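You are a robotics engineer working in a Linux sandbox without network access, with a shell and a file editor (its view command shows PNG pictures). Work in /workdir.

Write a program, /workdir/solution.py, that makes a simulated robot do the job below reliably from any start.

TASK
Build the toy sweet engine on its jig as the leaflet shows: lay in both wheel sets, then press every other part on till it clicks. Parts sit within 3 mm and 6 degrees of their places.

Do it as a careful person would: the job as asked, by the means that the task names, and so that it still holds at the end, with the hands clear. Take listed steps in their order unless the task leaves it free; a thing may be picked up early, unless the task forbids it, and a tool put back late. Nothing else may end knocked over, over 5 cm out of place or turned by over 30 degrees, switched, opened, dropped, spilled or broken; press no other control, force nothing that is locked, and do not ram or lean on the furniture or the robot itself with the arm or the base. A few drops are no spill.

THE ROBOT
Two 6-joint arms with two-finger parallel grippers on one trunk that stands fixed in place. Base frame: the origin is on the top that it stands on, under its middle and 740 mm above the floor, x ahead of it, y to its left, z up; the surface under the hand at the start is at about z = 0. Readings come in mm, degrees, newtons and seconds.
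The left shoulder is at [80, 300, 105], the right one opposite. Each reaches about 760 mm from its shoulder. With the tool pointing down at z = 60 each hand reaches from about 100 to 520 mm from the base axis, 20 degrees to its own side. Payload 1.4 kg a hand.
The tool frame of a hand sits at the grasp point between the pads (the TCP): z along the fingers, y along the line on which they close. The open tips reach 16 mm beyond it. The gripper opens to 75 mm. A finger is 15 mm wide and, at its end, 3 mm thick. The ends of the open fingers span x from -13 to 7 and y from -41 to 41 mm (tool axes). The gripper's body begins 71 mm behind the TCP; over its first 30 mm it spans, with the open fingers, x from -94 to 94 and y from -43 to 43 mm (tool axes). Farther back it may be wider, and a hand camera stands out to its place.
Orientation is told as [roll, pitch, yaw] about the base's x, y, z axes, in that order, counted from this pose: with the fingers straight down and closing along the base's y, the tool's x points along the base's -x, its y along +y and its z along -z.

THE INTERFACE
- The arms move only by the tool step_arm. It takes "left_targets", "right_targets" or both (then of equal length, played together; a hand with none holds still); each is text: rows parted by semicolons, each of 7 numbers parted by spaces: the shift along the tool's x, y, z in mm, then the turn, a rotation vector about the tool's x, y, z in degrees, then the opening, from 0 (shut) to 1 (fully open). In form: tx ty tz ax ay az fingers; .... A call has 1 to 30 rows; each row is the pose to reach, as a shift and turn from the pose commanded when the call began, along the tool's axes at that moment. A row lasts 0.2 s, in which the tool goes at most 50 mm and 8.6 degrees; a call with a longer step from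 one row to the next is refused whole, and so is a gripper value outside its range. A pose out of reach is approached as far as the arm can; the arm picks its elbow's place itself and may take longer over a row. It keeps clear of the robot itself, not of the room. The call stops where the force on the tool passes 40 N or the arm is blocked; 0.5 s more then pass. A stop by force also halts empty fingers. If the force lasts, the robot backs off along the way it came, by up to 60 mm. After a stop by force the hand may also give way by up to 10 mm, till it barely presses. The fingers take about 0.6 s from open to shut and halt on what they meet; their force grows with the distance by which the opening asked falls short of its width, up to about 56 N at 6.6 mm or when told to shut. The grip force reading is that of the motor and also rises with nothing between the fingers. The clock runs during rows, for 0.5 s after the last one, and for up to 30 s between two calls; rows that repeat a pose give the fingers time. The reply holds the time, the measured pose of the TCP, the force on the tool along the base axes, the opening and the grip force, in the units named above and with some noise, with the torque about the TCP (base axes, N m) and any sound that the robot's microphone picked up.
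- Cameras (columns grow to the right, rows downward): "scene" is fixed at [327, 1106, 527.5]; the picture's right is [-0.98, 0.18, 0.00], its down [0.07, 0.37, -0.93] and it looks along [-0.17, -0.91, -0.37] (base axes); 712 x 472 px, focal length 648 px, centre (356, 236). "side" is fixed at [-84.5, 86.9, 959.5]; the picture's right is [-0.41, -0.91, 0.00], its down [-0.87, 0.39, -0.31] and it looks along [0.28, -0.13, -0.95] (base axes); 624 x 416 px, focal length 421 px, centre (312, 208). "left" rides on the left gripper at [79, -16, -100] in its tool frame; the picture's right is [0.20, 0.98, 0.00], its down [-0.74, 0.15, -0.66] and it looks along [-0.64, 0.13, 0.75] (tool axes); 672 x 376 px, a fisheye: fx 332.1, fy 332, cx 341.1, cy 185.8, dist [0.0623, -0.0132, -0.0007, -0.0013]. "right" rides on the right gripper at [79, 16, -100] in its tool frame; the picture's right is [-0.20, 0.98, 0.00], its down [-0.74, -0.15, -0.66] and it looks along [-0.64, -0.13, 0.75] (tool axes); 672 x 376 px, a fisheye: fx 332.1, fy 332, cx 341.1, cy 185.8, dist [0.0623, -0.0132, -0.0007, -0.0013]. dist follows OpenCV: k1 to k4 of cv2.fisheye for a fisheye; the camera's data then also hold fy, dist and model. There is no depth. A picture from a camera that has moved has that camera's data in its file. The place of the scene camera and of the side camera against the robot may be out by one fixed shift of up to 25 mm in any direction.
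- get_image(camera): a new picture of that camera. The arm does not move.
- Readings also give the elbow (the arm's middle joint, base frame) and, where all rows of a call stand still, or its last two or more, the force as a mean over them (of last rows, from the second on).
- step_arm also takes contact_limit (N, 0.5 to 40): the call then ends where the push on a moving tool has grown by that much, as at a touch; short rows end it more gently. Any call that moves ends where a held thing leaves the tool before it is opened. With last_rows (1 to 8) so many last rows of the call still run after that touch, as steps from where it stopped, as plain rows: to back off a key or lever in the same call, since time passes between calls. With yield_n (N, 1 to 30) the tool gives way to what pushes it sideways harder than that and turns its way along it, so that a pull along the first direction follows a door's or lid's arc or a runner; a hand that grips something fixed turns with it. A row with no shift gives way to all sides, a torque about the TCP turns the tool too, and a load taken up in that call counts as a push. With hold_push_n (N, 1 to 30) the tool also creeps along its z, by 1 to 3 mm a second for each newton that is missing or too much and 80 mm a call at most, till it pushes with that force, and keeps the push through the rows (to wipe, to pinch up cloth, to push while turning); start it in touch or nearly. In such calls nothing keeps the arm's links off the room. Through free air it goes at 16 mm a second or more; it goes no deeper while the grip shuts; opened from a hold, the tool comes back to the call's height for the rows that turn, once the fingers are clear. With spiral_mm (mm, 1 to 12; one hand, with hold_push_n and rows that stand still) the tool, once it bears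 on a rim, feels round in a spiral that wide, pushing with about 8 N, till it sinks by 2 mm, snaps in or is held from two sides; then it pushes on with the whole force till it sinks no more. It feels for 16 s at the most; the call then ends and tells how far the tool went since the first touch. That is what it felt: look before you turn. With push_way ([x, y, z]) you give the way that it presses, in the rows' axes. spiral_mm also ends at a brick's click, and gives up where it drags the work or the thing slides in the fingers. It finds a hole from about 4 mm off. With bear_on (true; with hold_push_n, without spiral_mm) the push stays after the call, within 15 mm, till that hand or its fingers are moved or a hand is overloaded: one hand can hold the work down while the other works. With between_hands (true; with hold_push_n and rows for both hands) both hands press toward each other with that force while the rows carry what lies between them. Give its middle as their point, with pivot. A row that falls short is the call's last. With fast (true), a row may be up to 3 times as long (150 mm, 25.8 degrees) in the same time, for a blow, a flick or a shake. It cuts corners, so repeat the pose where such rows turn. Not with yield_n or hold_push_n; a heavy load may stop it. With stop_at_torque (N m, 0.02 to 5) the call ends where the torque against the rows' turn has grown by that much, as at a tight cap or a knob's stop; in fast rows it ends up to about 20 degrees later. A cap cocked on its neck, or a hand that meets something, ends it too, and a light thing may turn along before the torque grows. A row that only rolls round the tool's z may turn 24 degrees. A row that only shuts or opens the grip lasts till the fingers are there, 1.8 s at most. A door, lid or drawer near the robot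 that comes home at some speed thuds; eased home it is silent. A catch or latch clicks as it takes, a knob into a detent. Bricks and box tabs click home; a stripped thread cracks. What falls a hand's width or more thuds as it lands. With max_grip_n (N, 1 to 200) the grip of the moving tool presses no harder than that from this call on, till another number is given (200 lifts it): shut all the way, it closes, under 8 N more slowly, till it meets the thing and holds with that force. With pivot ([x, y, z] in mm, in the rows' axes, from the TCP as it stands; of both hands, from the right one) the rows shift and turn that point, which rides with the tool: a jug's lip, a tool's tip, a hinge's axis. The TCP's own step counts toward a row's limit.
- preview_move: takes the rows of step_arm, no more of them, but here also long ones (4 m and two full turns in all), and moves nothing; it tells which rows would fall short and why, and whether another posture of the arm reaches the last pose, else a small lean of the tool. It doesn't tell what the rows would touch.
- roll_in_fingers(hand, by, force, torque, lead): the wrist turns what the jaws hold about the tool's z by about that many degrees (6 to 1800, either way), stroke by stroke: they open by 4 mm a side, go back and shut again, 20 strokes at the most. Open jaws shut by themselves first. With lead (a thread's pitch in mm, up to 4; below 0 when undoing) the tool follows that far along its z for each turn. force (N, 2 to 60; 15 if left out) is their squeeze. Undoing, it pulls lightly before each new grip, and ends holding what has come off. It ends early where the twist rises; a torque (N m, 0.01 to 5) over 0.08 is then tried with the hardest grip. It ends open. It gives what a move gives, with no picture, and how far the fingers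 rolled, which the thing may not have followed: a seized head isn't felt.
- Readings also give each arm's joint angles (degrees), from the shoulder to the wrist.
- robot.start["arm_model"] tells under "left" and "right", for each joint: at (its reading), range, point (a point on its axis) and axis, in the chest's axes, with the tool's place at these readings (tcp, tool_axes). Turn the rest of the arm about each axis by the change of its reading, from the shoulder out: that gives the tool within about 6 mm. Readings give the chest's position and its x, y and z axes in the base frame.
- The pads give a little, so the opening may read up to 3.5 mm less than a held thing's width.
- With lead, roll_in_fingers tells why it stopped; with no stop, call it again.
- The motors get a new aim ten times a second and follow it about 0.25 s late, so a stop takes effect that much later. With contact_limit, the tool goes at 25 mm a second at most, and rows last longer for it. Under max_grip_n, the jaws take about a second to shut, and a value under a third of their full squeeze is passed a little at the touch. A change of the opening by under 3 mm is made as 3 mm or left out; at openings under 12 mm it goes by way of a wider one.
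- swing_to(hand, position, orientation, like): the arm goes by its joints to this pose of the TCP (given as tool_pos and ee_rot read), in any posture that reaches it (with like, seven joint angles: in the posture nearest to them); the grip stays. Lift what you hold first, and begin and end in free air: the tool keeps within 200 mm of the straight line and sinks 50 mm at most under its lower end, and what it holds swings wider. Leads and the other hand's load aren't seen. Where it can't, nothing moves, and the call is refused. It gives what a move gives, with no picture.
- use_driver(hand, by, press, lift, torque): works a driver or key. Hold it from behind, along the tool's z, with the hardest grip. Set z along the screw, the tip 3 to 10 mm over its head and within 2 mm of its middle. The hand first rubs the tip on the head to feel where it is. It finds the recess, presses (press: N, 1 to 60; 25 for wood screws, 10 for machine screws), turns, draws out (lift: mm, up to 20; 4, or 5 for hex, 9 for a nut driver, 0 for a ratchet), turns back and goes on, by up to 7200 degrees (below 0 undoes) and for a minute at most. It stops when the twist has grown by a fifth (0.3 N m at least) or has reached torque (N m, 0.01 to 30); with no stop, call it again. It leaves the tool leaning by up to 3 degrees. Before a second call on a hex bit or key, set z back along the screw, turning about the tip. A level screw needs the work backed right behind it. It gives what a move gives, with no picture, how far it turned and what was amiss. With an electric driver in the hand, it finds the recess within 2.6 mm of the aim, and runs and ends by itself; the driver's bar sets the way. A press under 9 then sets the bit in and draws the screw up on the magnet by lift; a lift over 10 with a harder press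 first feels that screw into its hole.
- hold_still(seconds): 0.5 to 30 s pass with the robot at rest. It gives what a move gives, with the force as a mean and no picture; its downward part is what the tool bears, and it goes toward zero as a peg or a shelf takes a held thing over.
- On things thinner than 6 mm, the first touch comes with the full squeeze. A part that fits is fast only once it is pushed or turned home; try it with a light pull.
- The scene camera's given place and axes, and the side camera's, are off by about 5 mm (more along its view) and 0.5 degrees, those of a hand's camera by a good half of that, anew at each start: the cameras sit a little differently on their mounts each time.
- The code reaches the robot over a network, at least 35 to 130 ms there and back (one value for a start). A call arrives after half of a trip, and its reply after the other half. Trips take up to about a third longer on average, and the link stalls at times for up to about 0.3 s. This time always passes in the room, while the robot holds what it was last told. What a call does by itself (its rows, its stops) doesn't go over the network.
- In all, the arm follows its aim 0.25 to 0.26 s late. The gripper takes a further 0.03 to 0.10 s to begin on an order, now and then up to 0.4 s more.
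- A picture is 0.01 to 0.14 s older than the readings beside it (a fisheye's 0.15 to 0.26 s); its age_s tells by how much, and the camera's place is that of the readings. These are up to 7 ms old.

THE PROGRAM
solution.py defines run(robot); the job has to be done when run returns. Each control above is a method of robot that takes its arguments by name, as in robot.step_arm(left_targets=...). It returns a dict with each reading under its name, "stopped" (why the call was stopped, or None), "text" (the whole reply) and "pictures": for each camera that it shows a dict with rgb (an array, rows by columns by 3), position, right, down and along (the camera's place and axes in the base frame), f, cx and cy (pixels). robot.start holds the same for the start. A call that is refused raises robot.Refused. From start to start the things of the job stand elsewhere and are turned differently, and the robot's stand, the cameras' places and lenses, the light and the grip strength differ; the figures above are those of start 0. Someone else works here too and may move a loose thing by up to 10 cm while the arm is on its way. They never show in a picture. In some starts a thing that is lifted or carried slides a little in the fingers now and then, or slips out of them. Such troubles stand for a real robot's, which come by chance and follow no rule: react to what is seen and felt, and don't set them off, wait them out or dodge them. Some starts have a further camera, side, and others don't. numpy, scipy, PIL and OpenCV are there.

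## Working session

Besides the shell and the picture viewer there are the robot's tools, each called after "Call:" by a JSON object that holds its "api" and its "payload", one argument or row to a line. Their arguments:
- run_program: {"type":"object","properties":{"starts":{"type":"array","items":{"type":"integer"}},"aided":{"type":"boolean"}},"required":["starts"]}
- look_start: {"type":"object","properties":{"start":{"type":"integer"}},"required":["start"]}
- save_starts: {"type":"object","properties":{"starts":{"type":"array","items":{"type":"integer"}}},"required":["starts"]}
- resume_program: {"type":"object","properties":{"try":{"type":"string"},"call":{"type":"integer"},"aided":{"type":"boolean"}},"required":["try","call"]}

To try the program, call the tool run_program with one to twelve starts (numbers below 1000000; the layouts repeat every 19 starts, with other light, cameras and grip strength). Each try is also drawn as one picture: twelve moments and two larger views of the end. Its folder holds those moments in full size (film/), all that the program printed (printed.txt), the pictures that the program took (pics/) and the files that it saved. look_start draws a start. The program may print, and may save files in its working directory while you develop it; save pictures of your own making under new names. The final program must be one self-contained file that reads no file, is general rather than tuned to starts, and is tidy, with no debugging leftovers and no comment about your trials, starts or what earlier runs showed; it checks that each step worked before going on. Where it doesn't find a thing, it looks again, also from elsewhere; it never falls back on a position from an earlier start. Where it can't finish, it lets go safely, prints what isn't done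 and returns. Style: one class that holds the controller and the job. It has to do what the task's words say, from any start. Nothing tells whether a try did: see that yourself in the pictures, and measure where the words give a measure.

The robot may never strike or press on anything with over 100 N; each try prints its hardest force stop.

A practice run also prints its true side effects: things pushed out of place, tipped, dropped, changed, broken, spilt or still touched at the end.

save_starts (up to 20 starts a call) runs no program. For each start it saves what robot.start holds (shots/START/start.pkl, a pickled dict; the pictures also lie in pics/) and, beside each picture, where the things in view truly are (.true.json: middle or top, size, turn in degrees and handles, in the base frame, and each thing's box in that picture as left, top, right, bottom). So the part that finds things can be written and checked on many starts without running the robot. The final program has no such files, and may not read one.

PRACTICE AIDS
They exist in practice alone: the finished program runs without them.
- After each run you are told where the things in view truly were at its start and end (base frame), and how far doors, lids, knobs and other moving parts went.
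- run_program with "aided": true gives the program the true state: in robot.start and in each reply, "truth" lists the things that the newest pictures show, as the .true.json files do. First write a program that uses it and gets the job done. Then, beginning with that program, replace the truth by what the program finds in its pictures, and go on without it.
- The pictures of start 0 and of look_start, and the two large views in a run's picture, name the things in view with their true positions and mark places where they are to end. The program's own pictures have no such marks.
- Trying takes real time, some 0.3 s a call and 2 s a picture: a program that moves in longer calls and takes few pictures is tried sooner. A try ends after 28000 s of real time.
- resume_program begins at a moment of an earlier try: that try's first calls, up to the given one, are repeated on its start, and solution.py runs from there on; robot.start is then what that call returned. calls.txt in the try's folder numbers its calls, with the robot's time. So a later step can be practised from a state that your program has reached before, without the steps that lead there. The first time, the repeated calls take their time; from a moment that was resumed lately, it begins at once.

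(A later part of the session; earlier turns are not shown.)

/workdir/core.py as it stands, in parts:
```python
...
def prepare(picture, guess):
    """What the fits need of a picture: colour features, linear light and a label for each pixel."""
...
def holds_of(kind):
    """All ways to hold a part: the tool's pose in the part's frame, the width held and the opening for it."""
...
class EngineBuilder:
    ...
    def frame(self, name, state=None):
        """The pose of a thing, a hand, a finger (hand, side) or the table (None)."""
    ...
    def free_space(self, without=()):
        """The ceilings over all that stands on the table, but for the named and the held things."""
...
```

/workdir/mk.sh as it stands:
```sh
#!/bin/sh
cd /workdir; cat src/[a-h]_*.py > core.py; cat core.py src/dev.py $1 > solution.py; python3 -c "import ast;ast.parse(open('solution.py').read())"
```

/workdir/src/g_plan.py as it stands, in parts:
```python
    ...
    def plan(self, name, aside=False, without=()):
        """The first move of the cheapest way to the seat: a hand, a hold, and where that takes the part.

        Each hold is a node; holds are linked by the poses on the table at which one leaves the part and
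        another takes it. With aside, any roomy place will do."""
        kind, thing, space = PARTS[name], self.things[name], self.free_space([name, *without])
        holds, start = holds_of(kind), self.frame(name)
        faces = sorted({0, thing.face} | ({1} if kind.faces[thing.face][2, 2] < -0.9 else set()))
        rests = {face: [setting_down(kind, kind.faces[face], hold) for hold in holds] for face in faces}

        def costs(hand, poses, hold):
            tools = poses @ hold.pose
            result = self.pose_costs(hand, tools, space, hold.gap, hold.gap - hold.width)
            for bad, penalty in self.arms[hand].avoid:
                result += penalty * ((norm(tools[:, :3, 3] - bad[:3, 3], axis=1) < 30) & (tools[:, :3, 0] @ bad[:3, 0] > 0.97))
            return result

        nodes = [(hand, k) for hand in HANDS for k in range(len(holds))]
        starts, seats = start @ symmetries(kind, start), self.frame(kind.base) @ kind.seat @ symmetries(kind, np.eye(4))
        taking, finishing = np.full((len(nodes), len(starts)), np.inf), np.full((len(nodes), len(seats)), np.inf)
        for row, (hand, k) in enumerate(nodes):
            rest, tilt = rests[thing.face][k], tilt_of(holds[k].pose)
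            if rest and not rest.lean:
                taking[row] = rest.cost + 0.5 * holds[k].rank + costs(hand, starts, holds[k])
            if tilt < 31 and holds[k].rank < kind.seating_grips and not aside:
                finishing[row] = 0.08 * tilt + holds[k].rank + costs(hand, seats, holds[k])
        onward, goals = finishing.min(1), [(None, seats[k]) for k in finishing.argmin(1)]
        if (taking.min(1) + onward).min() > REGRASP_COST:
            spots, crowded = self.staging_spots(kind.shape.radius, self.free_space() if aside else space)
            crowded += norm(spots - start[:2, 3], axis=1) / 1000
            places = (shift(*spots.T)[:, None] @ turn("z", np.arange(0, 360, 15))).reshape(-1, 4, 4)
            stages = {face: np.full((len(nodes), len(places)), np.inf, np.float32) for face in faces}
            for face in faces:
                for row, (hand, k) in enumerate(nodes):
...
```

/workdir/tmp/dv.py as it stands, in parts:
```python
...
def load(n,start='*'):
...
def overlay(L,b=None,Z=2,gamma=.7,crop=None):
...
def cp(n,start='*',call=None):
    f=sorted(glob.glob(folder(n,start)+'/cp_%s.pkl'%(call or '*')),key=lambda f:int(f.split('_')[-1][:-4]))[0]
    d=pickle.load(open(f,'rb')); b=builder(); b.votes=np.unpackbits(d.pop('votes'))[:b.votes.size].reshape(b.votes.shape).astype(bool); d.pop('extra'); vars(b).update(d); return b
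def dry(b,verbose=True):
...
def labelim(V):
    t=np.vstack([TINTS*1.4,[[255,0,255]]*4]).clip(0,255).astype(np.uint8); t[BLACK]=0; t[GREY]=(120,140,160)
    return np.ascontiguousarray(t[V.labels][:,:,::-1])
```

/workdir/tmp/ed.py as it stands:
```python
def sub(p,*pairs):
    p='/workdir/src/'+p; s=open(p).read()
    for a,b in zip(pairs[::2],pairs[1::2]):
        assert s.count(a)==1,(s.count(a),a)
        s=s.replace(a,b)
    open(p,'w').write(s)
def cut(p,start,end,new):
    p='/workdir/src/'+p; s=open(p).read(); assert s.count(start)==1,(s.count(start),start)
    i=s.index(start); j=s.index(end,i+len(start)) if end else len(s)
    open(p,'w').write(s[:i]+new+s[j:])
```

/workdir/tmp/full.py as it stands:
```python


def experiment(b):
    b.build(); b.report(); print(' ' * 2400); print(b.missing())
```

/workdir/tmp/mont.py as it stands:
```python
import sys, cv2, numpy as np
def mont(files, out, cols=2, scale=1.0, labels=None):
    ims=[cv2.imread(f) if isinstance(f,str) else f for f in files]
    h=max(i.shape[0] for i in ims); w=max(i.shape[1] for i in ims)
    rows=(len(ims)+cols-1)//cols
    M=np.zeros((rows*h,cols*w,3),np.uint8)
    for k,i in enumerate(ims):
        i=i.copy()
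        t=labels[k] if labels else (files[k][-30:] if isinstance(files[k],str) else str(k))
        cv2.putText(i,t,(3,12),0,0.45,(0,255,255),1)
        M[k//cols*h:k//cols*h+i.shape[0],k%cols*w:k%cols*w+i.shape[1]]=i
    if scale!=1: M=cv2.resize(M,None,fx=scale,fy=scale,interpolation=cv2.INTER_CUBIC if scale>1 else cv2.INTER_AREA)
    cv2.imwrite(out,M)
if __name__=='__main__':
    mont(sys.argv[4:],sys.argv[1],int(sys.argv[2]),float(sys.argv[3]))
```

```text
                                                                                                                                                                                                                                                                                                                                                                                                                                                                                                                                                                                                                                                                                                                                                                                                                                                                                                                                                                                                                                                                                                                                                                                                                                                                                                                                                                                                                                                                                                                                                                                                                                                                                                                                                                                                                                                                                                                                                                                                             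                                                                                                                                                                                                                                           
['deck', 'boiler', 'cab', 'bunker', 'roof', 'chimney', 'dome']
calls 461 pictures 115 real 744s cpu 100s
NOTES ['#134 room deck', '#161 room deck', '#188 room deck', '#215 room deck', '#242 room deck', '#269 room deck', '#296 room deck', '#323 room deck', '#350 room deck', '#377 room deck', '#404 room deck', '#431 room deck'] []

start 3: the program ran to its end; ended at 860 s after 464 calls; force stops 0; side effects: none; picture: runs/017_start3/film.png
truly, at the start (base frame, mm): wheel set middle [134.0, 138.0, 14.0], turned -122.0 degrees; wheel set middle [253.0, 185.0, 14.0], turned -113.0 degrees; engine deck middle [360.0, -50.0, 8.0], turned 64.0 degrees; sweet-filled boiler middle [321.0, -327.0, 15.0], turned 11.0 degrees; engine cab middle [269.0, -139.0, 16.0], turned 114.0 degrees; cab roof middle [182.0, -191.0, 7.0], turned 62.0 degrees; coal bunker middle [99.0, 37.0, 11.0], turned 167.0 degrees; engine chimney middle [215.0, -326.0, 9.0], turned 21.0 degrees; steam dome middle [388.0, 169.0, 8.0], turned -13.0 degrees; hopper lid middle [414.0, 336.0, 15.0], turned -87.0 degrees; straw magazine middle [272.0, 287.0, 32.0], turned 3.0 degrees; spill pan middle [278.0, 363.0, 9.0], turned 3.0 degrees; filling nozzle middle [394.0, 450.0, 20.0], turned -87.0 degrees; filling nozzle middle [349.0, 447.0, 20.0], turned -87.0 degrees; filling nozzle middle [303.0, 444.0, 20.0], turned -87.0 degrees; nozzle drying block middle [303.0, 444.0, 12.0], turned 3.0 degrees
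truly, at the end (base frame, mm): wheel set middle [241.0, 56.0, 21.0], turned -87.0 degrees; wheel set middle [246.0, -24.0, 21.0], turned -86.0 degrees; engine deck middle [360.0, -50.0, 8.0], turned 64.0 degrees; sweet-filled boiler middle [321.0, -327.0, 15.0], turned 11.0 degrees; engine cab middle [269.0, -139.0, 16.0], turned 114.0 degrees; cab roof middle [182.0, -191.0, 7.0], turned 62.0 degrees; coal bunker middle [99.0, 37.0, 11.0], turned 167.0 degrees; engine chimney middle [215.0, -326.0, 9.0], turned 21.0 degrees; steam dome middle [388.0, 169.0, 8.0], turned -13.0 degrees; straw magazine middle [272.0, 287.0, 32.0], turned 3.0 degrees; spill pan middle [278.0, 363.0, 9.0], turned 3.0 degrees; nozzle drying block middle [303.0, 444.0, 12.0], turned 3.0 degrees; hopper lid middle [414.0, 336.0, 15.0], turned -87.0 degrees; powder stirrer middle [380.0, 619.0, 12.0], turned -87.0 degrees; engine chassis middle [243.0, 22.0, 24.0], turned -86.0 degrees
                                                                                                                                                                                                                                                                                                                                                                                                                                                                                                                                                                                                                                                                                                                                                                                                                                                                                                                                                                                                                                                                                                                                                                                                                                                                                                                                                                                                                                                                           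                                                                                                                                                                                                                                                                                                                                                                                                                                                                                                                                                                                                                                                                                                                                                                             
['deck', 'boiler', 'cab', 'bunker', 'roof', 'chimney', 'dome']
calls 464 pictures 114 real 753s cpu 103s
NOTES ['#137 room deck', '#164 room deck', '#191 room deck', '#218 room deck', '#245 room deck', '#272 room deck', '#299 room deck', '#326 room deck', '#353 room deck', '#380 room deck', '#407 room deck', '#434 room deck'] []

start 5: the program ran to its end; ended at 870 s after 478 calls; force stops 0; side effects: none; picture: runs/017_start5/film.png
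truly, at the start (base frame, mm): wheel set middle [139.0, 111.0, 14.0], turned -118.0 degrees; wheel set middle [218.0, 205.0, 14.0], turned -65.0 degrees; engine deck middle [417.0, -98.0, 8.0], turned 92.0 degrees; sweet-filled boiler middle [283.0, -83.0, 15.0], turned -17.0 degrees; engine cab middle [249.0, -253.0, 16.0], turned 16.0 degrees; cab roof middle [127.0, -169.0, 7.0], turned 139.0 degrees; coal bunker middle [376.0, 56.0, 11.0], turned 82.0 degrees; engine chimney middle [276.0, -141.0, 9.0], turned 60.0 degrees; steam dome middle [404.0, 211.0, 8.0], turned -127.0 degrees; hopper lid middle [430.0, 350.0, 15.0], turned -90.0 degrees; straw magazine middle [284.0, 311.0, 32.0], turned 0.0 degrees; spill pan middle [295.0, 386.0, 9.0], turned 0.0 degrees; filling nozzle middle [417.0, 465.0, 20.0], turned -90.0 degrees; filling nozzle middle [371.0, 465.0, 20.0], turned -90.0 degrees; filling nozzle middle [325.0, 465.0, 20.0], turned -90.0 degrees; nozzle drying block middle [325.0, 465.0, 12.0], turned 0.0 degrees
truly, at the end (base frame, mm): wheel set middle [238.0, 82.0, 21.0], turned -90.0 degrees; wheel set middle [237.0, 2.0, 21.0], turned -90.0 degrees; engine deck middle [417.0, -98.0, 8.0], turned 92.0 degrees; sweet-filled boiler middle [283.0, -83.0, 15.0], turned -17.0 degrees; engine cab middle [249.0, -253.0, 16.0], turned 16.0 degrees; cab roof middle [127.0, -169.0, 7.0], turned 139.0 degrees; coal bunker middle [376.0, 56.0, 11.0], turned 82.0 degrees; engine chimney middle [276.0, -141.0, 9.0], turned 60.0 degrees; steam dome middle [404.0, 211.0, 8.0], turned -127.0 degrees; straw magazine middle [284.0, 311.0, 32.0], turned 0.0 degrees; filling nozzle middle [233.0, 466.0, 20.0], turned -90.0 degrees; filling nozzle middle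 [279.0, 466.0, 20.0], turned -90.0 degrees; spill pan middle [295.0, 386.0, 9.0], turned 0.0 degrees; filling nozzle middle [325.0, 465.0, 20.0], turned -90.0 degrees; nozzle drying block middle [325.0, 465.0, 12.0], turned 0.0 degrees; filling nozzle middle [371.0, 465.0, 20.0], turned -90.0 degrees
                                                                                                                                                                                                                                                                                                                                                                                                                                                                                                                                                                                                                                                                                                                                                                                                                                                                                                                                                                                                                                                                                                                                                                                                                                                                                                                                                                                                                                                                                                                                                                                                                                                                                                                                                                                                                                                                                                                                                                                                                                                                                                                                                                                 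                                                                       
['deck', 'boiler', 'cab', 'bunker', 'roof', 'chimney', 'dome']
calls 478 pictures 118 real 764s cpu 101s
NOTES ['#151 room deck', '#178 room deck', '#205 room deck', '#232 room deck', '#259 room deck', '#286 room deck', '#313 room deck', '#340 room deck', '#367 room deck', '#394 room deck', '#421 room deck', '#448 room deck'] []

start 6: the program ran to its end; ended at 583 s after 364 calls; force stops 0; side effects: none; picture: runs/017_start6/film.png
truly, at the start (base frame, mm): wheel set middle [337.0, 123.0, 14.0], turned -107.0 degrees; wheel set middle [246.0, 221.0, 14.0], turned -86.0 degrees; engine deck middle [379.0, 13.0, 8.0], turned -72.0 degrees; sweet-filled boiler middle [265.0, -194.0, 15.0], turned 21.0 degrees; engine cab middle [266.0, -113.0, 16.0], turned 180.0 degrees; cab roof middle [109.0, 26.0, 7.0], turned 131.0 degrees; coal bunker middle [389.0, -285.0, 11.0], turned -78.0 degrees; engine chimney middle [122.0, -174.0, 9.0], turned -112.0 degrees; steam dome middle [408.0, 183.0, 8.0], turned -125.0 degrees; hopper lid middle [396.0, 343.0, 15.0], turned -85.0 degrees; straw magazine middle [255.0, 290.0, 32.0], turned 5.0 degrees; filling nozzle middle [372.0, 456.0, 20.0], turned -85.0 degrees; spill pan middle [258.0, 365.0, 9.0], turned 5.0 degrees; filling nozzle middle [326.0, 452.0, 20.0], turned -85.0 degrees; filling nozzle middle [280.0, 448.0, 20.0], turned -85.0 degrees; nozzle drying block middle [280.0, 448.0, 12.0], turned 5.0 degrees
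truly, at the end (base frame, mm): wheel set middle [230.0, 57.0, 21.0], turned -85.0 degrees; wheel set middle [238.0, -22.0, 21.0], turned 95.0 degrees; engine deck middle [379.0, 13.0, 8.0], turned -72.0 degrees; sweet-filled boiler middle [265.0, -194.0, 15.0], turned 21.0 degrees; engine cab middle [266.0, -113.0, 16.0], turned 180.0 degrees; cab roof middle [109.0, 26.0, 7.0], turned 131.0 degrees; coal bunker middle [389.0, -285.0, 11.0], turned -78.0 degrees; engine chimney middle [122.0, -174.0, 9.0], turned -112.0 degrees; steam dome middle [408.0, 183.0, 8.0], turned -125.0 degrees; filling nozzle middle [235.0, 443.0, 20.0], turned -85.0 degrees; filling nozzle middle [189.0, 439.0, 20.0], turned -85.0 degrees; straw magazine middle [255.0, 290.0, 32.0], turned 5.0 degrees; filling nozzle middle [280.0, 448.0, 20.0], turned -85.0 degrees; spill pan middle [258.0, 365.0, 9.0], turned 5.0 degrees; filling nozzle middle [326.0, 452.0, 20.0], turned -85.0 degrees; nozzle drying block middle [280.0, 448.0, 12.0], turned 5.0 degrees
                                                                                                                                                                                                                                                                                                                                                                                                                                                                                                                                                                                                                                                                                                                                                                                                                                                                                                                                                                                                                                                                                                                                                                                                                                                                                                                                                                                                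                                                                                                                                                                                                                                                                                                                                                                                                                                                                                                                                                                                                                                                                                                                                                                                                    
['deck', 'boiler', 'cab', 'bunker', 'roof', 'chimney', 'dome']
calls 364 pictures 114 real 656s cpu 111s
NOTES ['#108 rear wheels: it lies otherwise than planned', '#143 room deck', '#162 room deck', '#180 room deck', '#198 room deck', '#216 room deck', '#234 room deck', '#252 room deck', '#270 room deck', '#288 room deck', '#306 room deck', '#324 room deck', '#342 room deck'] []

start 7: the program ran to its end; ended at 853 s after 504 calls; force stops 0; side effects: none; picture: runs/017_start7/film.png
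truly, at the start (base frame, mm): wheel set middle [162.0, 235.0, 14.0], turned -106.0 degrees; wheel set middle [420.0, 258.0, 14.0], turned -68.0 degrees; engine deck middle [296.0, -94.0, 8.0], turned 96.0 degrees; sweet-filled boiler middle [144.0, -99.0, 15.0], turned 159.0 degrees; engine cab middle [357.0, 33.0, 16.0], turned -92.0 degrees; cab roof middle [145.0, 10.0, 7.0], turned 83.0 degrees; coal bunker middle [261.0, -203.0, 11.0], turned 121.0 degrees; engine chimney middle [325.0, 161.0, 9.0], turned 70.0 degrees; steam dome middle [150.0, 186.0, 8.0], turned 175.0 degrees; straw magazine middle [328.0, 370.0, 32.0], turned -5.0 degrees; hopper lid middle [476.0, 398.0, 15.0], turned -95.0 degrees; spill pan middle [344.0, 444.0, 9.0], turned -5.0 degrees; filling nozzle middle [426.0, 518.0, 20.0], turned -95.0 degrees; filling nozzle middle [381.0, 521.0, 20.0], turned -95.0 degrees; engine chassis middle [262.0, 112.0, 24.0], turned -95.0 degrees; filling nozzle middle [472.0, 514.0, 20.0], turned -95.0 degrees
truly, at the end (base frame, mm): wheel set middle [263.0, 144.0, 21.0], turned 85.0 degrees; wheel set middle [259.0, 65.0, 21.0], turned -93.0 degrees; engine deck middle [296.0, -94.0, 8.0], turned 96.0 degrees; sweet-filled boiler middle [144.0, -99.0, 15.0], turned 159.0 degrees; engine cab middle [357.0, 33.0, 16.0], turned -92.0 degrees; cab roof middle [145.0, 10.0, 7.0], turned 83.0 degrees; coal bunker middle [261.0, -203.0, 11.0], turned 121.0 degrees; engine chimney middle [325.0, 161.0, 9.0], turned 70.0 degrees; steam dome middle [150.0, 186.0, 8.0], turned 175.0 degrees; straw magazine middle [328.0, 370.0, 32.0], turned -5.0 degrees; filling nozzle middle [289.0, 529.0, 20.0], turned -95.0 degrees; spill pan middle [344.0, 444.0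, 9.0], turned -5.0 degrees; filling nozzle middle [335.0, 525.0, 20.0], turned -95.0 degrees; filling nozzle middle [381.0, 521.0, 20.0], turned -95.0 degrees; nozzle drying block middle [381.0, 521.0, 12.0], turned -5.0 degrees; filling nozzle middle [426.0, 518.0, 20.0], turned -95.0 degrees
                                                                                                                                                                                                                                                                                                                                                                                                                                                                                                                                                                                                                                                                                                                                                                                                                                                                                                                                                                                                                                                                                                                                                                                                                                                                                                                                                                                                                                                                                                                                                                                                                                                                                                                                                                                                                                                                                                                                                                                                                                                                                                                                                                                        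          
['deck', 'boiler', 'cab', 'bunker', 'roof', 'chimney', 'dome']
calls 504 pictures 120 real 755s cpu 104s
NOTES ['#102 front wheels: the fingers do not get round it', '#176 room deck', '#203 room deck', '#230 room deck', '#257 room deck', '#284 room deck', '#311 room deck', '#338 room deck', '#366 room deck', '#393 room deck', '#420 room deck', '#447 room deck', '#474 room deck'] []

start 8: the program ran to its end; ended at 597 s after 381 calls; force stops 0; side effects: none; picture: runs/017_start8/film.png
truly, at the start (base frame, mm): wheel set middle [230.0, 135.0, 14.0], turned -69.0 degrees; wheel set middle [361.0, 44.0, 14.0], turned -76.0 degrees; engine deck middle [108.0, -52.0, 8.0], turned 109.0 degrees; sweet-filled boiler middle [334.0, -243.0, 15.0], turned 7.0 degrees; engine cab middle [151.0, 122.0, 16.0], turned -172.0 degrees; cab roof middle [391.0, -357.0, 7.0], turned 131.0 degrees; coal bunker middle [337.0, -121.0, 11.0], turned -133.0 degrees; engine chimney middle [232.0, -245.0, 9.0], turned 121.0 degrees; steam dome middle [121.0, -168.0, 8.0], turned -65.0 degrees; hopper lid middle [414.0, 257.0, 15.0], turned -88.0 degrees; filling nozzle middle [396.0, 371.0, 20.0], turned -88.0 degrees; filling nozzle middle [350.0, 370.0, 20.0], turned -88.0 degrees; filling nozzle middle [304.0, 368.0, 20.0], turned -88.0 degrees; nozzle drying block middle [304.0, 368.0, 12.0], turned 2.0 degrees; spill pan middle [277.0, 287.0, 9.0], turned 2.0 degrees; straw magazine middle [270.0, 211.0, 32.0], turned 2.0 degrees
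truly, at the end (base frame, mm): wheel set middle [237.0, -101.0, 21.0], turned -88.0 degrees; wheel set middle [234.0, -20.0, 21.0], turned 92.0 degrees; engine deck middle [108.0, -52.0, 8.0], turned 109.0 degrees; sweet-filled boiler middle [334.0, -243.0, 15.0], turned 7.0 degrees; engine cab middle [151.0, 122.0, 16.0], turned -172.0 degrees; cab roof middle [391.0, -357.0, 7.0], turned 131.0 degrees; coal bunker middle [337.0, -121.0, 11.0], turned -133.0 degrees; engine chimney middle [232.0, -245.0, 9.0], turned 121.0 degrees; steam dome middle [121.0, -168.0, 8.0], turned -65.0 degrees; filling nozzle middle [258.0, 366.0, 20.0], turned -88.0 degrees; filling nozzle middle [212.0, 364.0, 20.0], turned -88.0 degrees; filling nozzle middle [304.0, 368.0, 20.0], turned -88.0 degrees; nozzle drying block middle [304.0, 368.0, 12.0], turned 2.0 degrees; filling nozzle middle [350.0, 370.0, 20.0], turned -88.0 degrees; spill pan middle [277.0, 287.0, 9.0], turned 2.0 degrees; filling nozzle middle [396.0, 371.0, 20.0], turned -88.0 degrees
                                                                                                                                                                                                                                                                                                                                                                                                                                                                                                                                                                                                                                                                                                                                                                                                                                                                                                                                                                                                                                                                                                                                                                                                                                                                                                                                                                                          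                                                                                                                                                                                                                                                                                                                                                                                                                                                                                                                                                                                                                                                                                                                                                                                                          
['deck', 'boiler', 'cab', 'bunker', 'roof', 'chimney', 'dome']
calls 381 pictures 116 real 649s cpu 107s
NOTES ['#87 front wheels: it lies otherwise than planned', '#149 room deck', '#168 room deck', '#187 room deck', '#206 room deck', '#225 room deck', '#244 room deck', '#263 room deck', '#282 room deck', '#301 room deck', '#320 room deck', '#339 room deck', '#358 room deck'] []

start 10: the program ran to its end; ended at 574 s after 360 calls; force stops 0; side effects: none; picture: runs/017_start10/film.png
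truly, at the start (base frame, mm): wheel set middle [339.0, 29.0, 14.0], turned -75.0 degrees; wheel set middle [315.0, 151.0, 14.0], turned -68.0 degrees; engine deck middle [123.0, -108.0, 8.0], turned -115.0 degrees; sweet-filled boiler middle [332.0, -126.0, 15.0], turned -178.0 degrees; engine cab middle [254.0, -176.0, 16.0], turned 52.0 degrees; cab roof middle [231.0, -377.0, 7.0], turned -119.0 degrees; coal bunker middle [408.0, -144.0, 11.0], turned 94.0 degrees; engine chimney middle [375.0, -52.0, 9.0], turned 116.0 degrees; steam dome middle [399.0, 206.0, 8.0], turned -153.0 degrees; hopper lid middle [399.0, 320.0, 15.0], turned -83.0 degrees; filling nozzle middle [372.0, 432.0, 20.0], turned -83.0 degrees; straw magazine middle [260.0, 262.0, 32.0], turned 7.0 degrees; filling nozzle middle [326.0, 426.0, 20.0], turned -83.0 degrees; spill pan middle [261.0, 338.0, 9.0], turned 7.0 degrees; filling nozzle middle [281.0, 421.0, 20.0], turned -83.0 degrees; nozzle drying block middle [281.0, 421.0, 12.0], turned 7.0 degrees
truly, at the end (base frame, mm): wheel set middle [244.0, 29.0, 21.0], turned -83.0 degrees; wheel set middle [253.0, -51.0, 21.0], turned -82.0 degrees; engine deck middle [123.0, -108.0, 8.0], turned -115.0 degrees; sweet-filled boiler middle [332.0, -126.0, 15.0], turned -178.0 degrees; engine cab middle [254.0, -176.0, 16.0], turned 52.0 degrees; cab roof middle [231.0, -377.0, 7.0], turned -119.0 degrees; coal bunker middle [408.0, -144.0, 11.0], turned 94.0 degrees; engine chimney middle [375.0, -52.0, 9.0], turned 116.0 degrees; steam dome middle [399.0, 206.0, 8.0], turned -153.0 degrees; filling nozzle middle [326.0, 426.0, 20.0], turned -83.0 degrees; nozzle drying block middle [281.0, 421.0, 12.0], turned 7.0 degrees;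 spill pan middle [261.0, 338.0, 9.0], turned 7.0 degrees; straw magazine middle [260.0, 262.0, 32.0], turned 7.0 degrees; hopper lid middle [399.0, 320.0, 15.0], turned -83.0 degrees
                                                                                                                                                                                                                                                                                                                                                                                                                                                                                                                                                                                                                                                                                                                                                                                                                                                                                                                                                                                                                                                                                                                                                                                                                                                                                                                                                                                                                                                                                                                                                                                                                                                                                                                                                                                                                                                                                                                                                                                                                                                                                                                                                                                                                                                        
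['deck', 'boiler', 'cab', 'bunker', 'roof', 'chimney', 'dome']
calls 360 pictures 115 real 638s cpu 106s
NOTES ['#136 room deck', '#158 room deck', '#176 room deck', '#194 room deck', '#212 room deck', '#230 room deck', '#248 room deck', '#266 room deck', '#284 room deck', '#302 room deck', '#320 room deck', '#338 room deck'] []

start 12: the program ran to its end; ended at 571 s after 293 calls; force stops 0; side effects: none; picture: runs/017_start12/film.png
truly, at the start (base frame, mm): wheel set middle [189.0, 221.0, 14.0], turned -83.0 degrees; wheel set middle [371.0, 170.0, 14.0], turned -63.0 degrees; engine deck middle [326.0, -51.0, 8.0], turned -65.0 degrees; sweet-filled boiler middle [133.0, -54.0, 15.0], turned 152.0 degrees; engine cab middle [183.0, -193.0, 16.0], turned -163.0 degrees; cab roof middle [84.0, -141.0, 7.0], turned -146.0 degrees; coal bunker middle [178.0, 166.0, 11.0], turned -16.0 degrees; engine chimney middle [302.0, 176.0, 9.0], turned 11.0 degrees; steam dome middle [372.0, 92.0, 8.0], turned -88.0 degrees; straw magazine middle [331.0, 285.0, 32.0], turned -11.0 degrees; spill pan middle [355.0, 357.0, 9.0], turned -11.0 degrees; hopper lid middle [481.0, 297.0, 15.0], turned -101.0 degrees; filling nozzle middle [445.0, 421.0, 20.0], turned -101.0 degrees; filling nozzle middle [400.0, 430.0, 20.0], turned -101.0 degrees; nozzle drying block middle [400.0, 430.0, 12.0], turned -11.0 degrees; filling nozzle middle [355.0, 438.0, 20.0], turned -101.0 degrees
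truly, at the end (base frame, mm): wheel set middle [242.0, 69.0, 21.0], turned -101.0 degrees; wheel set middle [227.0, -10.0, 21.0], turned -100.0 degrees; engine deck middle [326.0, -51.0, 8.0], turned -65.0 degrees; sweet-filled boiler middle [133.0, -54.0, 15.0], turned 152.0 degrees; engine cab middle [183.0, -193.0, 16.0], turned -163.0 degrees; cab roof middle [84.0, -141.0, 7.0], turned -146.0 degrees; coal bunker middle [178.0, 166.0, 11.0], turned -16.0 degrees; engine chimney middle [302.0, 176.0, 9.0], turned 11.0 degrees; steam dome middle [372.0, 92.0, 8.0], turned -88.0 degrees; filling nozzle middle [310.0, 447.0, 20.0], turned -101.0 degrees; filling nozzle middle [355.0, 438.0, 20.0], turned -101.0 degrees; straw magazine middle [331.0, 285.0, 32.0], turned -11.0 degrees; spill pan middle [355.0, 357.0, 9.0], turned -11.0 degrees; filling nozzle middle [400.0, 430.0, 20.0], turned -101.0 degrees; nozzle drying block middle [400.0, 430.0, 12.0], turned -11.0 degrees; hopper lid middle [481.0, 297.0, 15.0], turned -101.0 degrees
                                                                                                                                                                                                                                                                                                                                                                                                                                                                                                                                                                                                                                                                                                                                                                                                                                                                                                                                                                                                                                                                                                                                                                                                                                                                                                                                                                                         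                                                                                                                                                                                                                                                                                                                                                                                                                                                                                                                                                                                                                                                                                                                                                                                                                   
['deck', 'boiler', 'cab', 'bunker', 'roof', 'chimney', 'dome']
calls 293 pictures 73 real 577s cpu 88s
NOTES ['#122 room deck', '#139 room deck', '#153 room deck', '#167 room deck', '#181 room deck', '#195 room deck', '#209 room deck', '#223 room deck', '#237 room deck', '#251 room deck', '#265 room deck', '#279 room deck'] ['#40 stopped in row 3 (right hand): the arm w']

start 13: the program ran to its end; ended at 519 s after 306 calls; force stops 0; side effects: none; picture: runs/017_start13/film.png
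truly, at the start (base frame, mm): wheel set middle [139.0, -97.0, 14.0], turned -62.0 degrees; wheel set middle [193.0, -4.0, 14.0], turned -48.0 degrees; engine deck middle [329.0, 63.0, 8.0], turned 9.0 degrees; sweet-filled boiler middle [400.0, -415.0, 15.0], turned -92.0 degrees; engine cab middle [108.0, -454.0, 16.0], turned -92.0 degrees; cab roof middle [198.0, -277.0, 7.0], turned 177.0 degrees; coal bunker middle [317.0, -316.0, 11.0], turned 119.0 degrees; engine chimney middle [391.0, -215.0, 9.0], turned -67.0 degrees; steam dome middle [139.0, -214.0, 8.0], turned -37.0 degrees; filling nozzle middle [394.0, 284.0, 20.0], turned -82.0 degrees; filling nozzle middle [348.0, 278.0, 20.0], turned -82.0 degrees; filling nozzle middle [303.0, 271.0, 20.0], turned -82.0 degrees; leaflet middle [524.0, -228.0, 133.0], turned -82.0 degrees; nozzle drying block middle [303.0, 271.0, 12.0], turned 8.0 degrees; hopper lid middle [423.0, 172.0, 15.0], turned -82.0 degrees; filling nozzle middle [257.0, 265.0, 20.0], turned -82.0 degrees
truly, at the end (base frame, mm): wheel set middle [272.0, -123.0, 21.0], turned -83.0 degrees; wheel set middle [283.0, -202.0, 21.0], turned -82.0 degrees; engine deck middle [329.0, 63.0, 8.0], turned 9.0 degrees; sweet-filled boiler middle [400.0, -415.0, 15.0], turned -92.0 degrees; engine cab middle [108.0, -454.0, 16.0], turned -92.0 degrees; cab roof middle [198.0, -277.0, 7.0], turned 177.0 degrees; coal bunker middle [317.0, -316.0, 11.0], turned 119.0 degrees; engine chimney middle [391.0, -215.0, 9.0], turned -67.0 degrees; steam dome middle [139.0, -214.0, 8.0], turned -37.0 degrees; filling nozzle middle [257.0, 265.0, 20.0], turned -82.0 degrees; filling nozzle middle [212.0, 258.0, 20.0], turned -82.0 degrees; filling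 nozzle middle [303.0, 271.0, 20.0], turned -82.0 degrees; filling nozzle middle [348.0, 278.0, 20.0], turned -82.0 degrees; nozzle drying block middle [303.0, 271.0, 12.0], turned 8.0 degrees; filling nozzle middle [394.0, 284.0, 20.0], turned -82.0 degrees; powder stirrer middle [366.0, 452.0, 12.0], turned -82.0 degrees
                                                                                                                                                                                                                                                                                                                                                                                                                                                                                                                                                                                                                                                                                                                                                                                                                                                                                                                                                                                                                                                                                                                                                                                                                                                                                                                                                                                                                                                                                                                                                                                                                                                                                                                                                                                                                                                                                                                                                                                                                                                                                                                                                           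                                           
['deck', 'boiler', 'cab', 'bunker', 'roof', 'chimney', 'dome']
calls 306 pictures 82 real 544s cpu 81s
NOTES ['#106 rear wheels: it lies otherwise than planned', '#147 room deck', '#160 room deck', '#173 room deck', '#186 room deck', '#199 room deck', '#212 room deck', '#225 room deck', '#238 room deck', '#251 room deck', '#264 room deck', '#277 room deck', '#290 room deck'] []

start 14: the program ran to its end; ended at 384 s after 254 calls; force stops 0; side effects: none; picture: runs/017_start14/film.png
truly, at the start (base frame, mm): wheel set middle [127.0, 163.0, 14.0], turned -85.0 degrees; wheel set middle [266.0, 196.0, 14.0], turned -72.0 degrees; engine deck middle [353.0, 52.0, 8.0], turned 85.0 degrees; sweet-filled boiler middle [110.0, -7.0, 15.0], turned -52.0 degrees; engine cab middle [241.0, -324.0, 16.0], turned 164.0 degrees; cab roof middle [244.0, -229.0, 7.0], turned 102.0 degrees; coal bunker middle [51.0, -128.0, 11.0], turned -11.0 degrees; engine chimney middle [130.0, -165.0, 9.0], turned 2.0 degrees; steam dome middle [369.0, 189.0, 8.0], turned 144.0 degrees; hopper lid middle [418.0, 318.0, 15.0], turned -90.0 degrees; straw magazine middle [273.0, 278.0, 32.0], turned 0.0 degrees; filling nozzle middle [405.0, 433.0, 20.0], turned -90.0 degrees; spill pan middle [283.0, 353.0, 9.0], turned 0.0 degrees; filling nozzle middle [359.0, 433.0, 20.0], turned -90.0 degrees; filling nozzle middle [313.0, 433.0, 20.0], turned -90.0 degrees; nozzle drying block middle [313.0, 433.0, 12.0], turned 0.0 degrees
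truly, at the end (base frame, mm): wheel set middle [127.0, 163.0, 14.0], turned -85.0 degrees; wheel set middle [229.0, 48.0, 21.0], turned -89.0 degrees; engine deck middle [353.0, 52.0, 8.0], turned 85.0 degrees; sweet-filled boiler middle [110.0, -7.0, 15.0], turned -52.0 degrees; engine cab middle [241.0, -324.0, 16.0], turned 164.0 degrees; cab roof middle [244.0, -229.0, 7.0], turned 102.0 degrees; coal bunker middle [51.0, -128.0, 11.0], turned -11.0 degrees; engine chimney middle [130.0, -165.0, 9.0], turned 2.0 degrees; steam dome middle [369.0, 189.0, 8.0], turned 144.0 degrees; filling nozzle middle [221.0, 433.0, 20.0], turned -90.0 degrees; filling nozzle middle [267.0, 433.0, 20.0], turned -90.0 degrees; filling nozzle middle [313.0, 433.0, 20.0], turned -90.0 degrees; straw magazine middle [273.0, 278.0, 32.0], turned 0.0 degrees; spill pan middle [283.0, 353.0, 9.0], turned 0.0 degrees; nozzle drying block middle [313.0, 433.0, 12.0], turned 0.0 degrees; hopper lid middle [418.0, 318.0, 15.0], turned -90.0 degrees
                                                                                                                                                                                                                                                                                                                                                                                                                                                                                                                                                                                                                                                                                                                                                                                                                                                                                                                                                                                                                                                                                                                                                                                                                                                                                                                                                                                                        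                                                                                                                                                                                                                                                                                                                                                                                  
['rear wheels', 'deck', 'boiler', 'cab', 'bunker', 'roof', 'chimney', 'dome']
calls 254 pictures 47 real 371s cpu 50s
NOTES ['#72 find front wheels', '#126 rear wheels: it lies otherwise than planned', '#139 rear wheels: it lies otherwise than planned', '#150 rear wheels: it lies otherwise than planned', '#161 rear wheels: it lies otherwise than planned', '#172 rear wheels: it lies otherwise than planned', '#183 rear wheels: it lies otherwise than planned', '#194 rear wheels: it lies otherwise than planned', '#205 rear wheels: it lies otherwise than planned', '#216 rear wheels: it lies otherwise than planned', '#227 rear wheels: it lies otherwise than planned', '#238 rear wheels: it lies otherwise than planned', '#249 rear wheels: it lies otherwise than planned'] []
```

```bash
cd /workdir && cat > tmp/p.py <<'E'
from ed import *
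sub('g_plan.py',"        def costs(hand, poses, hold):","        def costs(hand, poses, hold, space=space):",
"costs(hand, seats, holds[k])","costs(hand, seats, holds[k], at_seat)",
"        holds, start = holds_of(kind), self.frame(name)\n","        holds, start, at_seat = holds_of(kind), self.frame(name), self.free_space([name, kind.base, *without])\n")
E
python3 tmp/p.py && ./mk.sh tmp/full.py; cat > tmp/dry.py <<'E'
from dv import *
import io,contextlib
def first(st):
    for d in sorted(glob.glob('/workdir/runs/*_start%d'%st))[::-1]:
        n=int(d.split('/')[-1][:3]); c=[int(f.split('_')[-1][:-4]) for f in glob.glob(d+'/cp_*.pkl')]
        if n>15 and c and min(c)<100: return cp(n,st)
def one(st):
    o=io.StringIO()
    with contextlib.redirect_stdout(o):
        b=first(st)
        if b: print(st,dry(b,False))
    return o.getvalue()
if __name__=='__main__':
    from multiprocessing import Pool
    print(''.join(Pool(2).map(one,eval(sys.argv[1]) if sys.argv[1:] else range(19))))
E
OMP_NUM_THREADS=1 python3 tmp/dry.py | cut -c1-250; grep -n "stopped" runs/017_start12/printed.txt | cut -c1-400; grep -B5 -A2 "MISHAP #114" runs/017_start0/printed.txt | cut -c1-220;  grep -B5 -A2 "MISHAP #102" runs/017_start7/printed.txt | cut -c1-220; grep -B4 -A2 "MISHAP #139" runs/017_start14/printed.txt | cut -c1-220; grep "wheels *on" runs/017_start14/printed.txt
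```

```text
0 [2, 1, 1, 3, 2, 2, 1, 2, 3]
  cab           NONE
1 [1, 1, 1, 3, 1, 3, 1, 3, 3]
2 [1, 1, 1, 3, 2, 3, 1, 2, 3]
3 [1, 1, 1, 2, 3, 3, 1, 3, 3]
  roof          | r w38 pick-0 c17.5 f2(130,-500)0 | r w38 pick40 c13.1 f1(123,-501)-46 | r w38 pick-40 c6.7 f0(130,-499)42 | r w38 pick0 c0.2 SEAT-0
4 [1, 2, 1, 2, 2, 2, 4, 3, 2]
5 [1, 1, 1, 3, 2, 2, 1, 2, 2]
6 [1, 1, 1, 2, 3, 2, 1, 2, 2]
  chimney       NONE
7 [1, 1, 2, 2, 3, 2, 1, 1, 2]
8 [1, 1, 2, 2, 2, 2, 1, 2, 2]
10 [1, 1, 1, 2, 2, 2, 1, 2, 2]
12 [1, 1, 1, 2, 2, 3, 1, 2, 2]
  deck          NONE
13 [1, 1, 1, 2, 2, 3, 1, 2, 2]
  cab           NONE
  roof          NONE
14 [1, 1, 1, 3, 1, 3, 1, 2, 3]

13:   #40 {'stopped': 'stopped in row 3 (right hand): the arm was blocked (forearm on something outside); the commanded pose is now the measured one'}
243:NOTES ['#122 room deck', '#139 room deck', '#153 room deck', '#167 room deck', '#181 room deck', '#195 room deck', '#209 room deck', '#223 room deck', '#237 room deck', '#251 room deck', '#265 room deck', '#279 room deck'] ['#40 stopped in row 3 (right hand): the arm w']
   #107 {'right hand out of reach, approached as far as the arm can': 'row 3 (row 3: the arm would meet the other arm; short by 4.0 mm and 0.0 degrees)'}
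   #109 {'right hand out of reach, approached as far as the arm can': 'row 1 (row 1: the arm would meet the other arm; short by 12.0 mm and 1.0 degrees)'}
   #111 {'right hand out of reach, approached as far as the arm can': 'row 1 (row 1: the arm would meet the other arm; short by 14.0 mm and 1.0 degrees)'}
   #113 {'right hand out of reach, approached as far as the arm can': 'row 1 (row 1: the arm would meet the other arm; short by 18.0 mm and 2.0 degrees)'}
   settle [ 4.82 19.85  4.11  6.99 -0.83  0.02] -> [-4.31  1.76  3.89  2.57 -0.46  0.77] in 6
   MISHAP #114 front wheels: the fingers do not get round it
      TRUE wheel set [170.0, 264.0, 14.0] -50.0 11
      TRUE wheel set [294.0, 253.0, 14.0] -99.0 11
   #95 {'left hand out of reach, approached as far as the arm can': "row 1 (row 1: the arm would meet the robot's body; short by 17.0 mm and 1.0 degrees)"}
   #97 {'left hand out of reach, approached as far as the arm can': "row 1 (row 1: the arm would meet the robot's body; short by 15.0 mm and 1.0 degrees)"}
   #99 {'left hand out of reach, approached as far as the arm can': "row 1 (row 1: the arm would meet the robot's body; short by 17.0 mm and 1.0 degrees)"}
   #101 {'left hand out of reach, approached as far as the arm can': "row 1 (row 1: the arm would meet the robot's body; short by 18.0 mm and 1.0 degrees)"}
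   settle [ -0.8    0.32 -36.27  -0.1    0.3   -0.6 ] -> [ -1.65   2.18 -33.78   0.36   0.43  -0.43] in 6
   MISHAP #102 front wheels: the fingers do not get round it
      TRUE wheel set [162.0, 235.0, 14.0] -106.0 11
      TRUE wheel set [420.0, 258.0, 14.0] -68.0 11
  PLAN rear wheels face 0 0.6s ('right', 'w', 49, 'tilt 25', 'pick tilt 25', 'to face', None, array([222., -40.,  22.]), 'cost 4.6')
   #129 preview: right hand would fall short: row 27, 28 (row 27: the arm would meet the robot's body; short by 4.0 mm and 0.0 degrees; no clear posture reaches the last pose fr
  PLAN rear wheels face 0 0.7s ('left', 'w', 28, 'tilt 0', 'pick tilt 0', 'to face', 0, array([210., 210.,  14.]), 'cost 5.8')
  look 36 #139 l 0.4s boile:0.39(0.1) jig:0.64 chass:0.76 deck:0.00(0.0) dome:0.00(0.0) rear :0.67 front:0.67 | new ['rear wheels']
   MISHAP #139 rear wheels: it lies otherwise than planned
      TRUE wheel set [127.0, 163.0, 14.0] -85.0 11
      TRUE wheel set [229.0, 48.0, 21.0] -89.0 11
   front wheels  on None     face 0 merit 0.34 doubts 1 [262.5 217.5  13.9] yaw 107.1
   rear wheels   on None     face 0 merit 0.16 doubts 2 [121.6 186.1  14. ] yaw 94.3
   rear wheels   on None     face 0 merit 0.69 doubts 0 [121.9 156.5  14. ] yaw -85.6
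   front wheels  on chassis  face 0 merit 0.69 doubts 0 [222.6  40.4  21.4] yaw -89.6
```

```bash
cd /workdir && cat > tmp/t.py <<'E'
from dv import *
G=load(17,12)
for m in G['moves']:
    if 28<m[0]<45: print(m[0],m[1],m[4],m[3][-1].round(),m[6].round())
print([ (c[0],c[3].get('right_elbow'),c[3].get('right_tool_pos')) for c in G['calls'] if c[0]==40])
mont([cv2.imread(f) for f in sorted(glob.glob('shots/12/pics/*scene.png')+glob.glob('shots/12/pics/*side.png'))]+[overlay(L,Z=1) for L in G['looks'] if 28<L['n']<40][-3:],'tmp/a.png',2,1.0)
E
python3 tmp/t.py; head -24 runs/017_start14/printed.txt | cut -c1-220
```

```text
31 right glide [-15. -12.  98.  83. -26.  89.] [-15. -12.  97.  83. -26.  89.]
34 right glide [-40. -12.  96.  85. -28.  87.] [-40. -13.  97.  84. -27.  88.]
37 right glide [-65. -11.  96.  83. -28.  89.] [-61. -12.  97.  85. -27.  89.]
41 right glide [-90. -12.  96.  83. -26.  87.] [-64. -14.  97.  88. -29.  82.]
42 right glide [-19. -25.  84.  83.   1.  -1.] [-20. -25.  85.  84.   0.   1.]
43 left park [ 20. -25.  86.  85.   1.   0.] [ 20. -25.  86.  85.   1.   1.]
[(40, [41.0, -261.1, 360.9], [261.8, -442.5, 250.9])]
  look 0 #1 l 0.1s  | new []
  look 1 #3 r 0.1s  | new []
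  look 2 #9 l 1.3s front:0.60 boile:0.73 cab:0.79 bunke:0.75 roof:0.87 chimn:0.82 | new ['front wheels', 'boiler', 'cab', 'bunker', 'roof', 'chimney']
  look 3 #12 l 2.3s front:0.69 boile:0.73 jig:0.93 chass:0.86 deck:0.91 | new ['jig', 'chassis', 'deck']
  look 4 #15 l 2.1s front:0.54 boile:0.66(0.3) jig:0.96(0.4) chass:0.67 deck:0.76 dome:0.70 | new ['dome']
  look 5 #18 l 1.2s front:0.58 boile:0.69 jig:0.86(0.3) chass:0.77(0.3) dome:0.59 rear :0.62 | new ['rear wheels']
  look 6 #21 l 1.3s front:0.59 jig:0.68(0.5) chass:0.82 rear :0.62 | new []
  look 7 #24 l 0.6s front:0.49 rear :0.55 | new []
  look 8 #27 l 0.7s front:0.57 rear :0.70 | new []
  look 9 #30 l 0.9s  | new []
  look 10 #36 r 2.8s front:0.61 boile:0.77 cab:0.00(0.0) bunke:0.76 roof:0.90 chimn:0.00 jig:0.63(0.4) chass:0.53 deck:0.37(0.1) rear :0.60 dome:0.70 | new ['front wheels', 'boiler', 'bunker', 'roof', 'dome', 'rear wheel
  look 11 #39 r 3.5s boile:0.71 cab:0.00(0.0) bunke:0.77 roof:0.72 chimn:0.92 jig:0.81 chass:0.38 deck:0.90 | new ['chimney', 'deck']
  look 12 #42 r 2.7s boile:0.77 cab:0.00(0.0) bunke:0.69 chimn:0.87 jig:0.54(0.5) chass:0.41 | new []
  look 13 #45 r 2.3s boile:0.73 cab:0.00(0.0) bunke:0.72 chimn:0.88 jig:0.41(0.4) chass:0.40(0.4) roof:0.92 | new ['bunker', 'roof']
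  look 14 #48 r 1.2s cab:0.73 bunke:0.73 roof:0.85 chimn:0.85 jig:0.51 chass:0.60 boile:0.79 | new ['cab']
  look 15 #52 r 0.4s front:0.84 cab:0.89 roof:0.65 chimn:0.90 jig:0.55(0.5) chass:0.44 deck:0.91 dome:0.82 | new []
  look 16 #56 r 0.6s front:0.64 boile:0.52 bunke:0.61 chimn:0.94 jig:0.66(0.5) chass:0.42 deck:0.78 dome:0.78 rear :0.00(0.0) | new []
  look 17 #59 r 0.4s front:0.48(0.0) boile:0.83(0.1) jig:0.76(0.4) chass:0.55 deck:0.91 dome:0.00(0.0) rear :0.65 | new []
  look 18 #65 l 0.5s front:0.01 roof:0.00(0.4) jig:0.89 chass:0.78 deck:0.34(0.2) dome:0.00(0.0) rear :0.02 | new []
  look 19 #69 l 0.6s boile:0.70 cab:0.07 bunke:0.00(0.0) roof:0.08 chimn:0.00(0.0) jig:0.86(0.5) chass:0.82 rear :0.00 | new ['boiler']
  look 20 #72 l 0.5s boile:0.72 cab:0.00(0.1) bunke:0.02 roof:0.06(0.4) chimn:0.80 jig:0.86(0.4) chass:0.77 deck:0.46 | new ['chimney']
   front wheels  on None     face 0 merit 0.34 doubts 1 [262.5 217.5  13.9] yaw 107.1
   boiler        on None     face 1 merit 0.70 doubts 0 [102.8 -13.6  15.2] yaw -52.8
   cab           on None     face 1 merit 0.43 doubts 1 [ 229.3 -305.5   15.9] yaw 162.8
```

View /workdir/tmp/a.png

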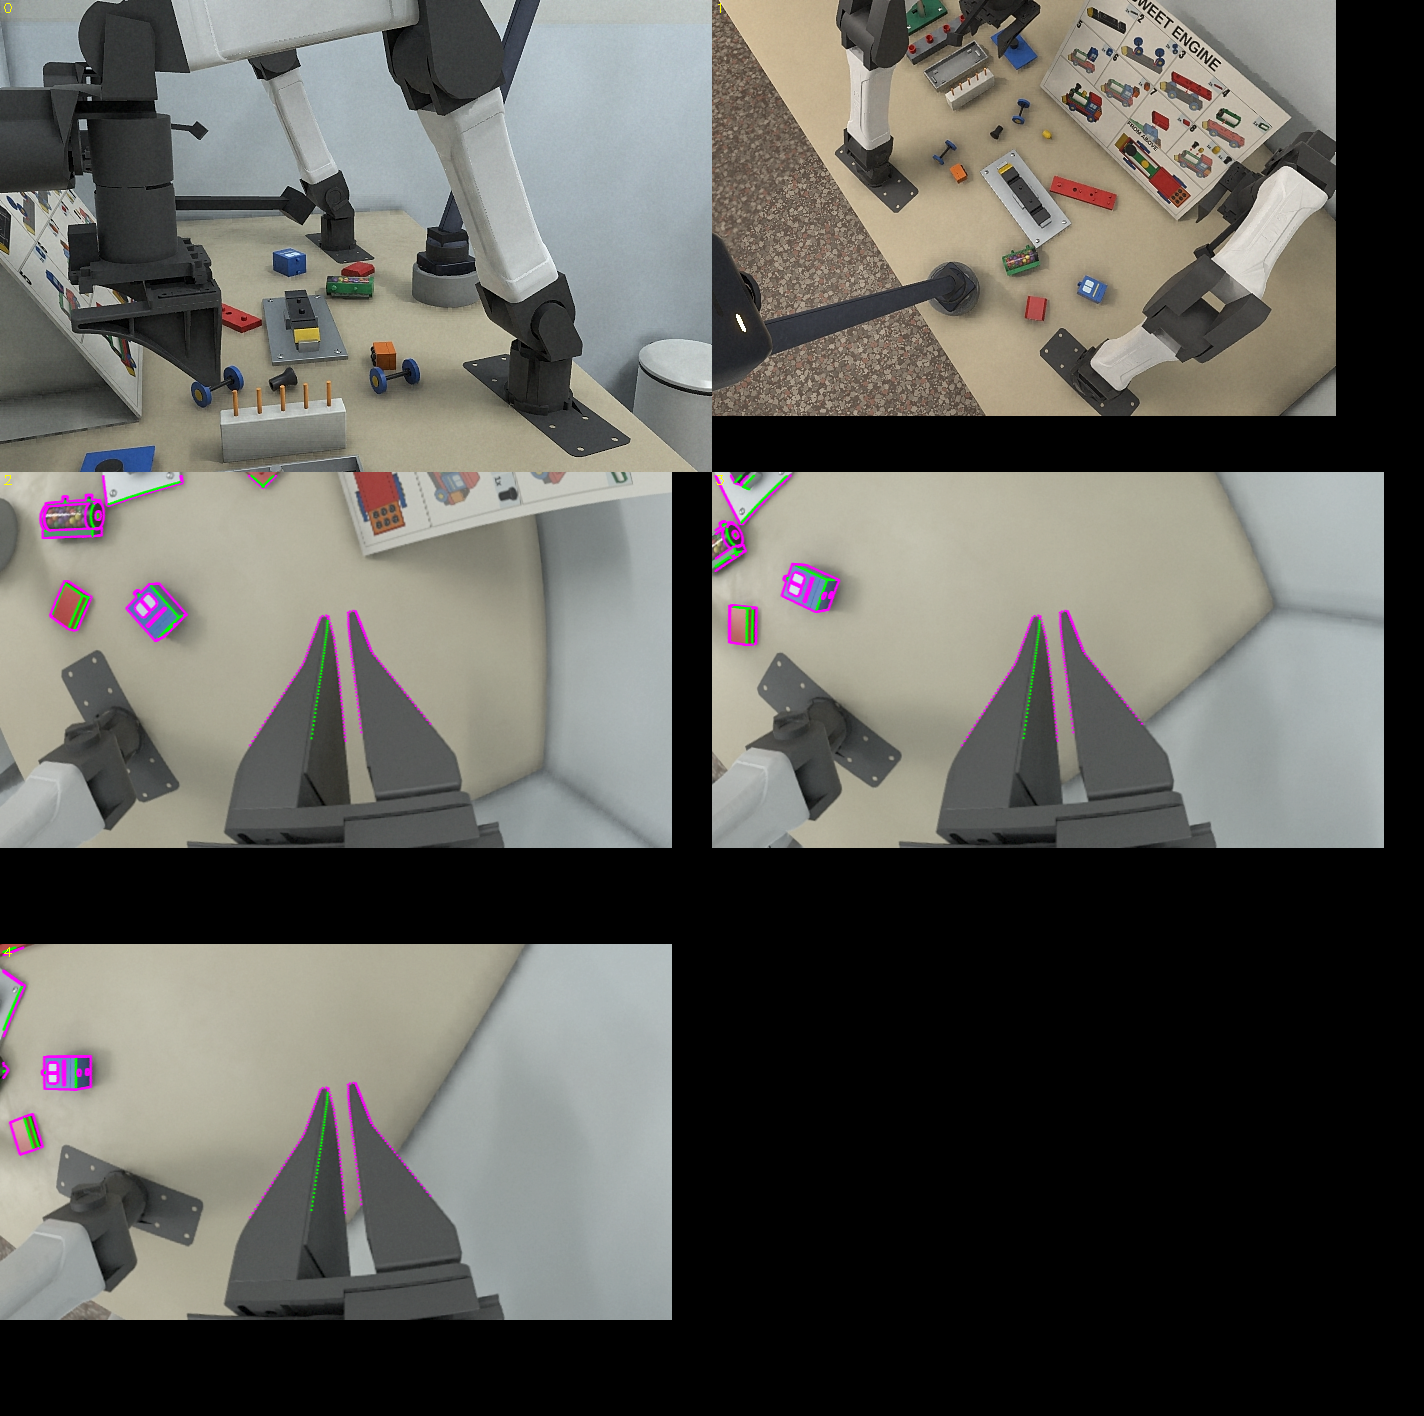

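```bash
cd /workdir && cat > tmp/t.py <<'E'
from dv import *
for st in (12,14,13,0):
    G=load(17,st)
    print(st,[(L['hand'][0],L['after']['arms'][L['hand']].table.round().astype(int).tolist()) for L in G['looks'][:16:2]+G['looks'][1:2]])
G=load(17,12); L=G['at'][35]; V=prepare(L['picture'],L['before']['arms']['right'].table)
G2=load(17,14)
mont([G['looks'][1]['picture']['rgb'][:,:,::-1].copy(),labelim(V),overlay(G2['at'][36],Z=1),overlay(G2['at'][39],Z=1)],'tmp/a.png',2,1.0)
E
python3 tmp/t.py
```

```text
12 [('l', [146, 137, 114]), ('l', [139, 132, 111]), ('l', [137, 130, 109]), ('r', [146, 142, 120]), ('r', [141, 137, 116]), ('r', [152, 148, 126]), ('r', [144, 140, 117]), ('r', [145, 141, 119]), ('r', [132, 128, 107])]
14 [('l', [122, 110, 87]), ('l', [131, 118, 93]), ('l', [136, 122, 97]), ('l', [140, 126, 100]), ('l', [155, 140, 112]), ('r', [125, 116, 94]), ('r', [127, 119, 95]), ('r', [129, 121, 98]), ('r', [108, 102, 82])]
13 [('l', [150, 148, 124]), ('l', [166, 164, 139]), ('l', [156, 154, 130]), ('l', [158, 157, 133]), ('l', [157, 155, 131]), ('r', [152, 142, 115]), ('r', [174, 163, 133]), ('r', [148, 140, 113]), ('r', [143, 134, 108])]
0 [('l', [117, 111, 93]), ('l', [142, 134, 112]), ('l', [125, 118, 99]), ('l', [134, 127, 106]), ('l', [137, 130, 109]), ('r', [133, 125, 104]), ('r', [146, 138, 116]), ('r', [144, 137, 116]), ('r', [119, 112, 95])]
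```

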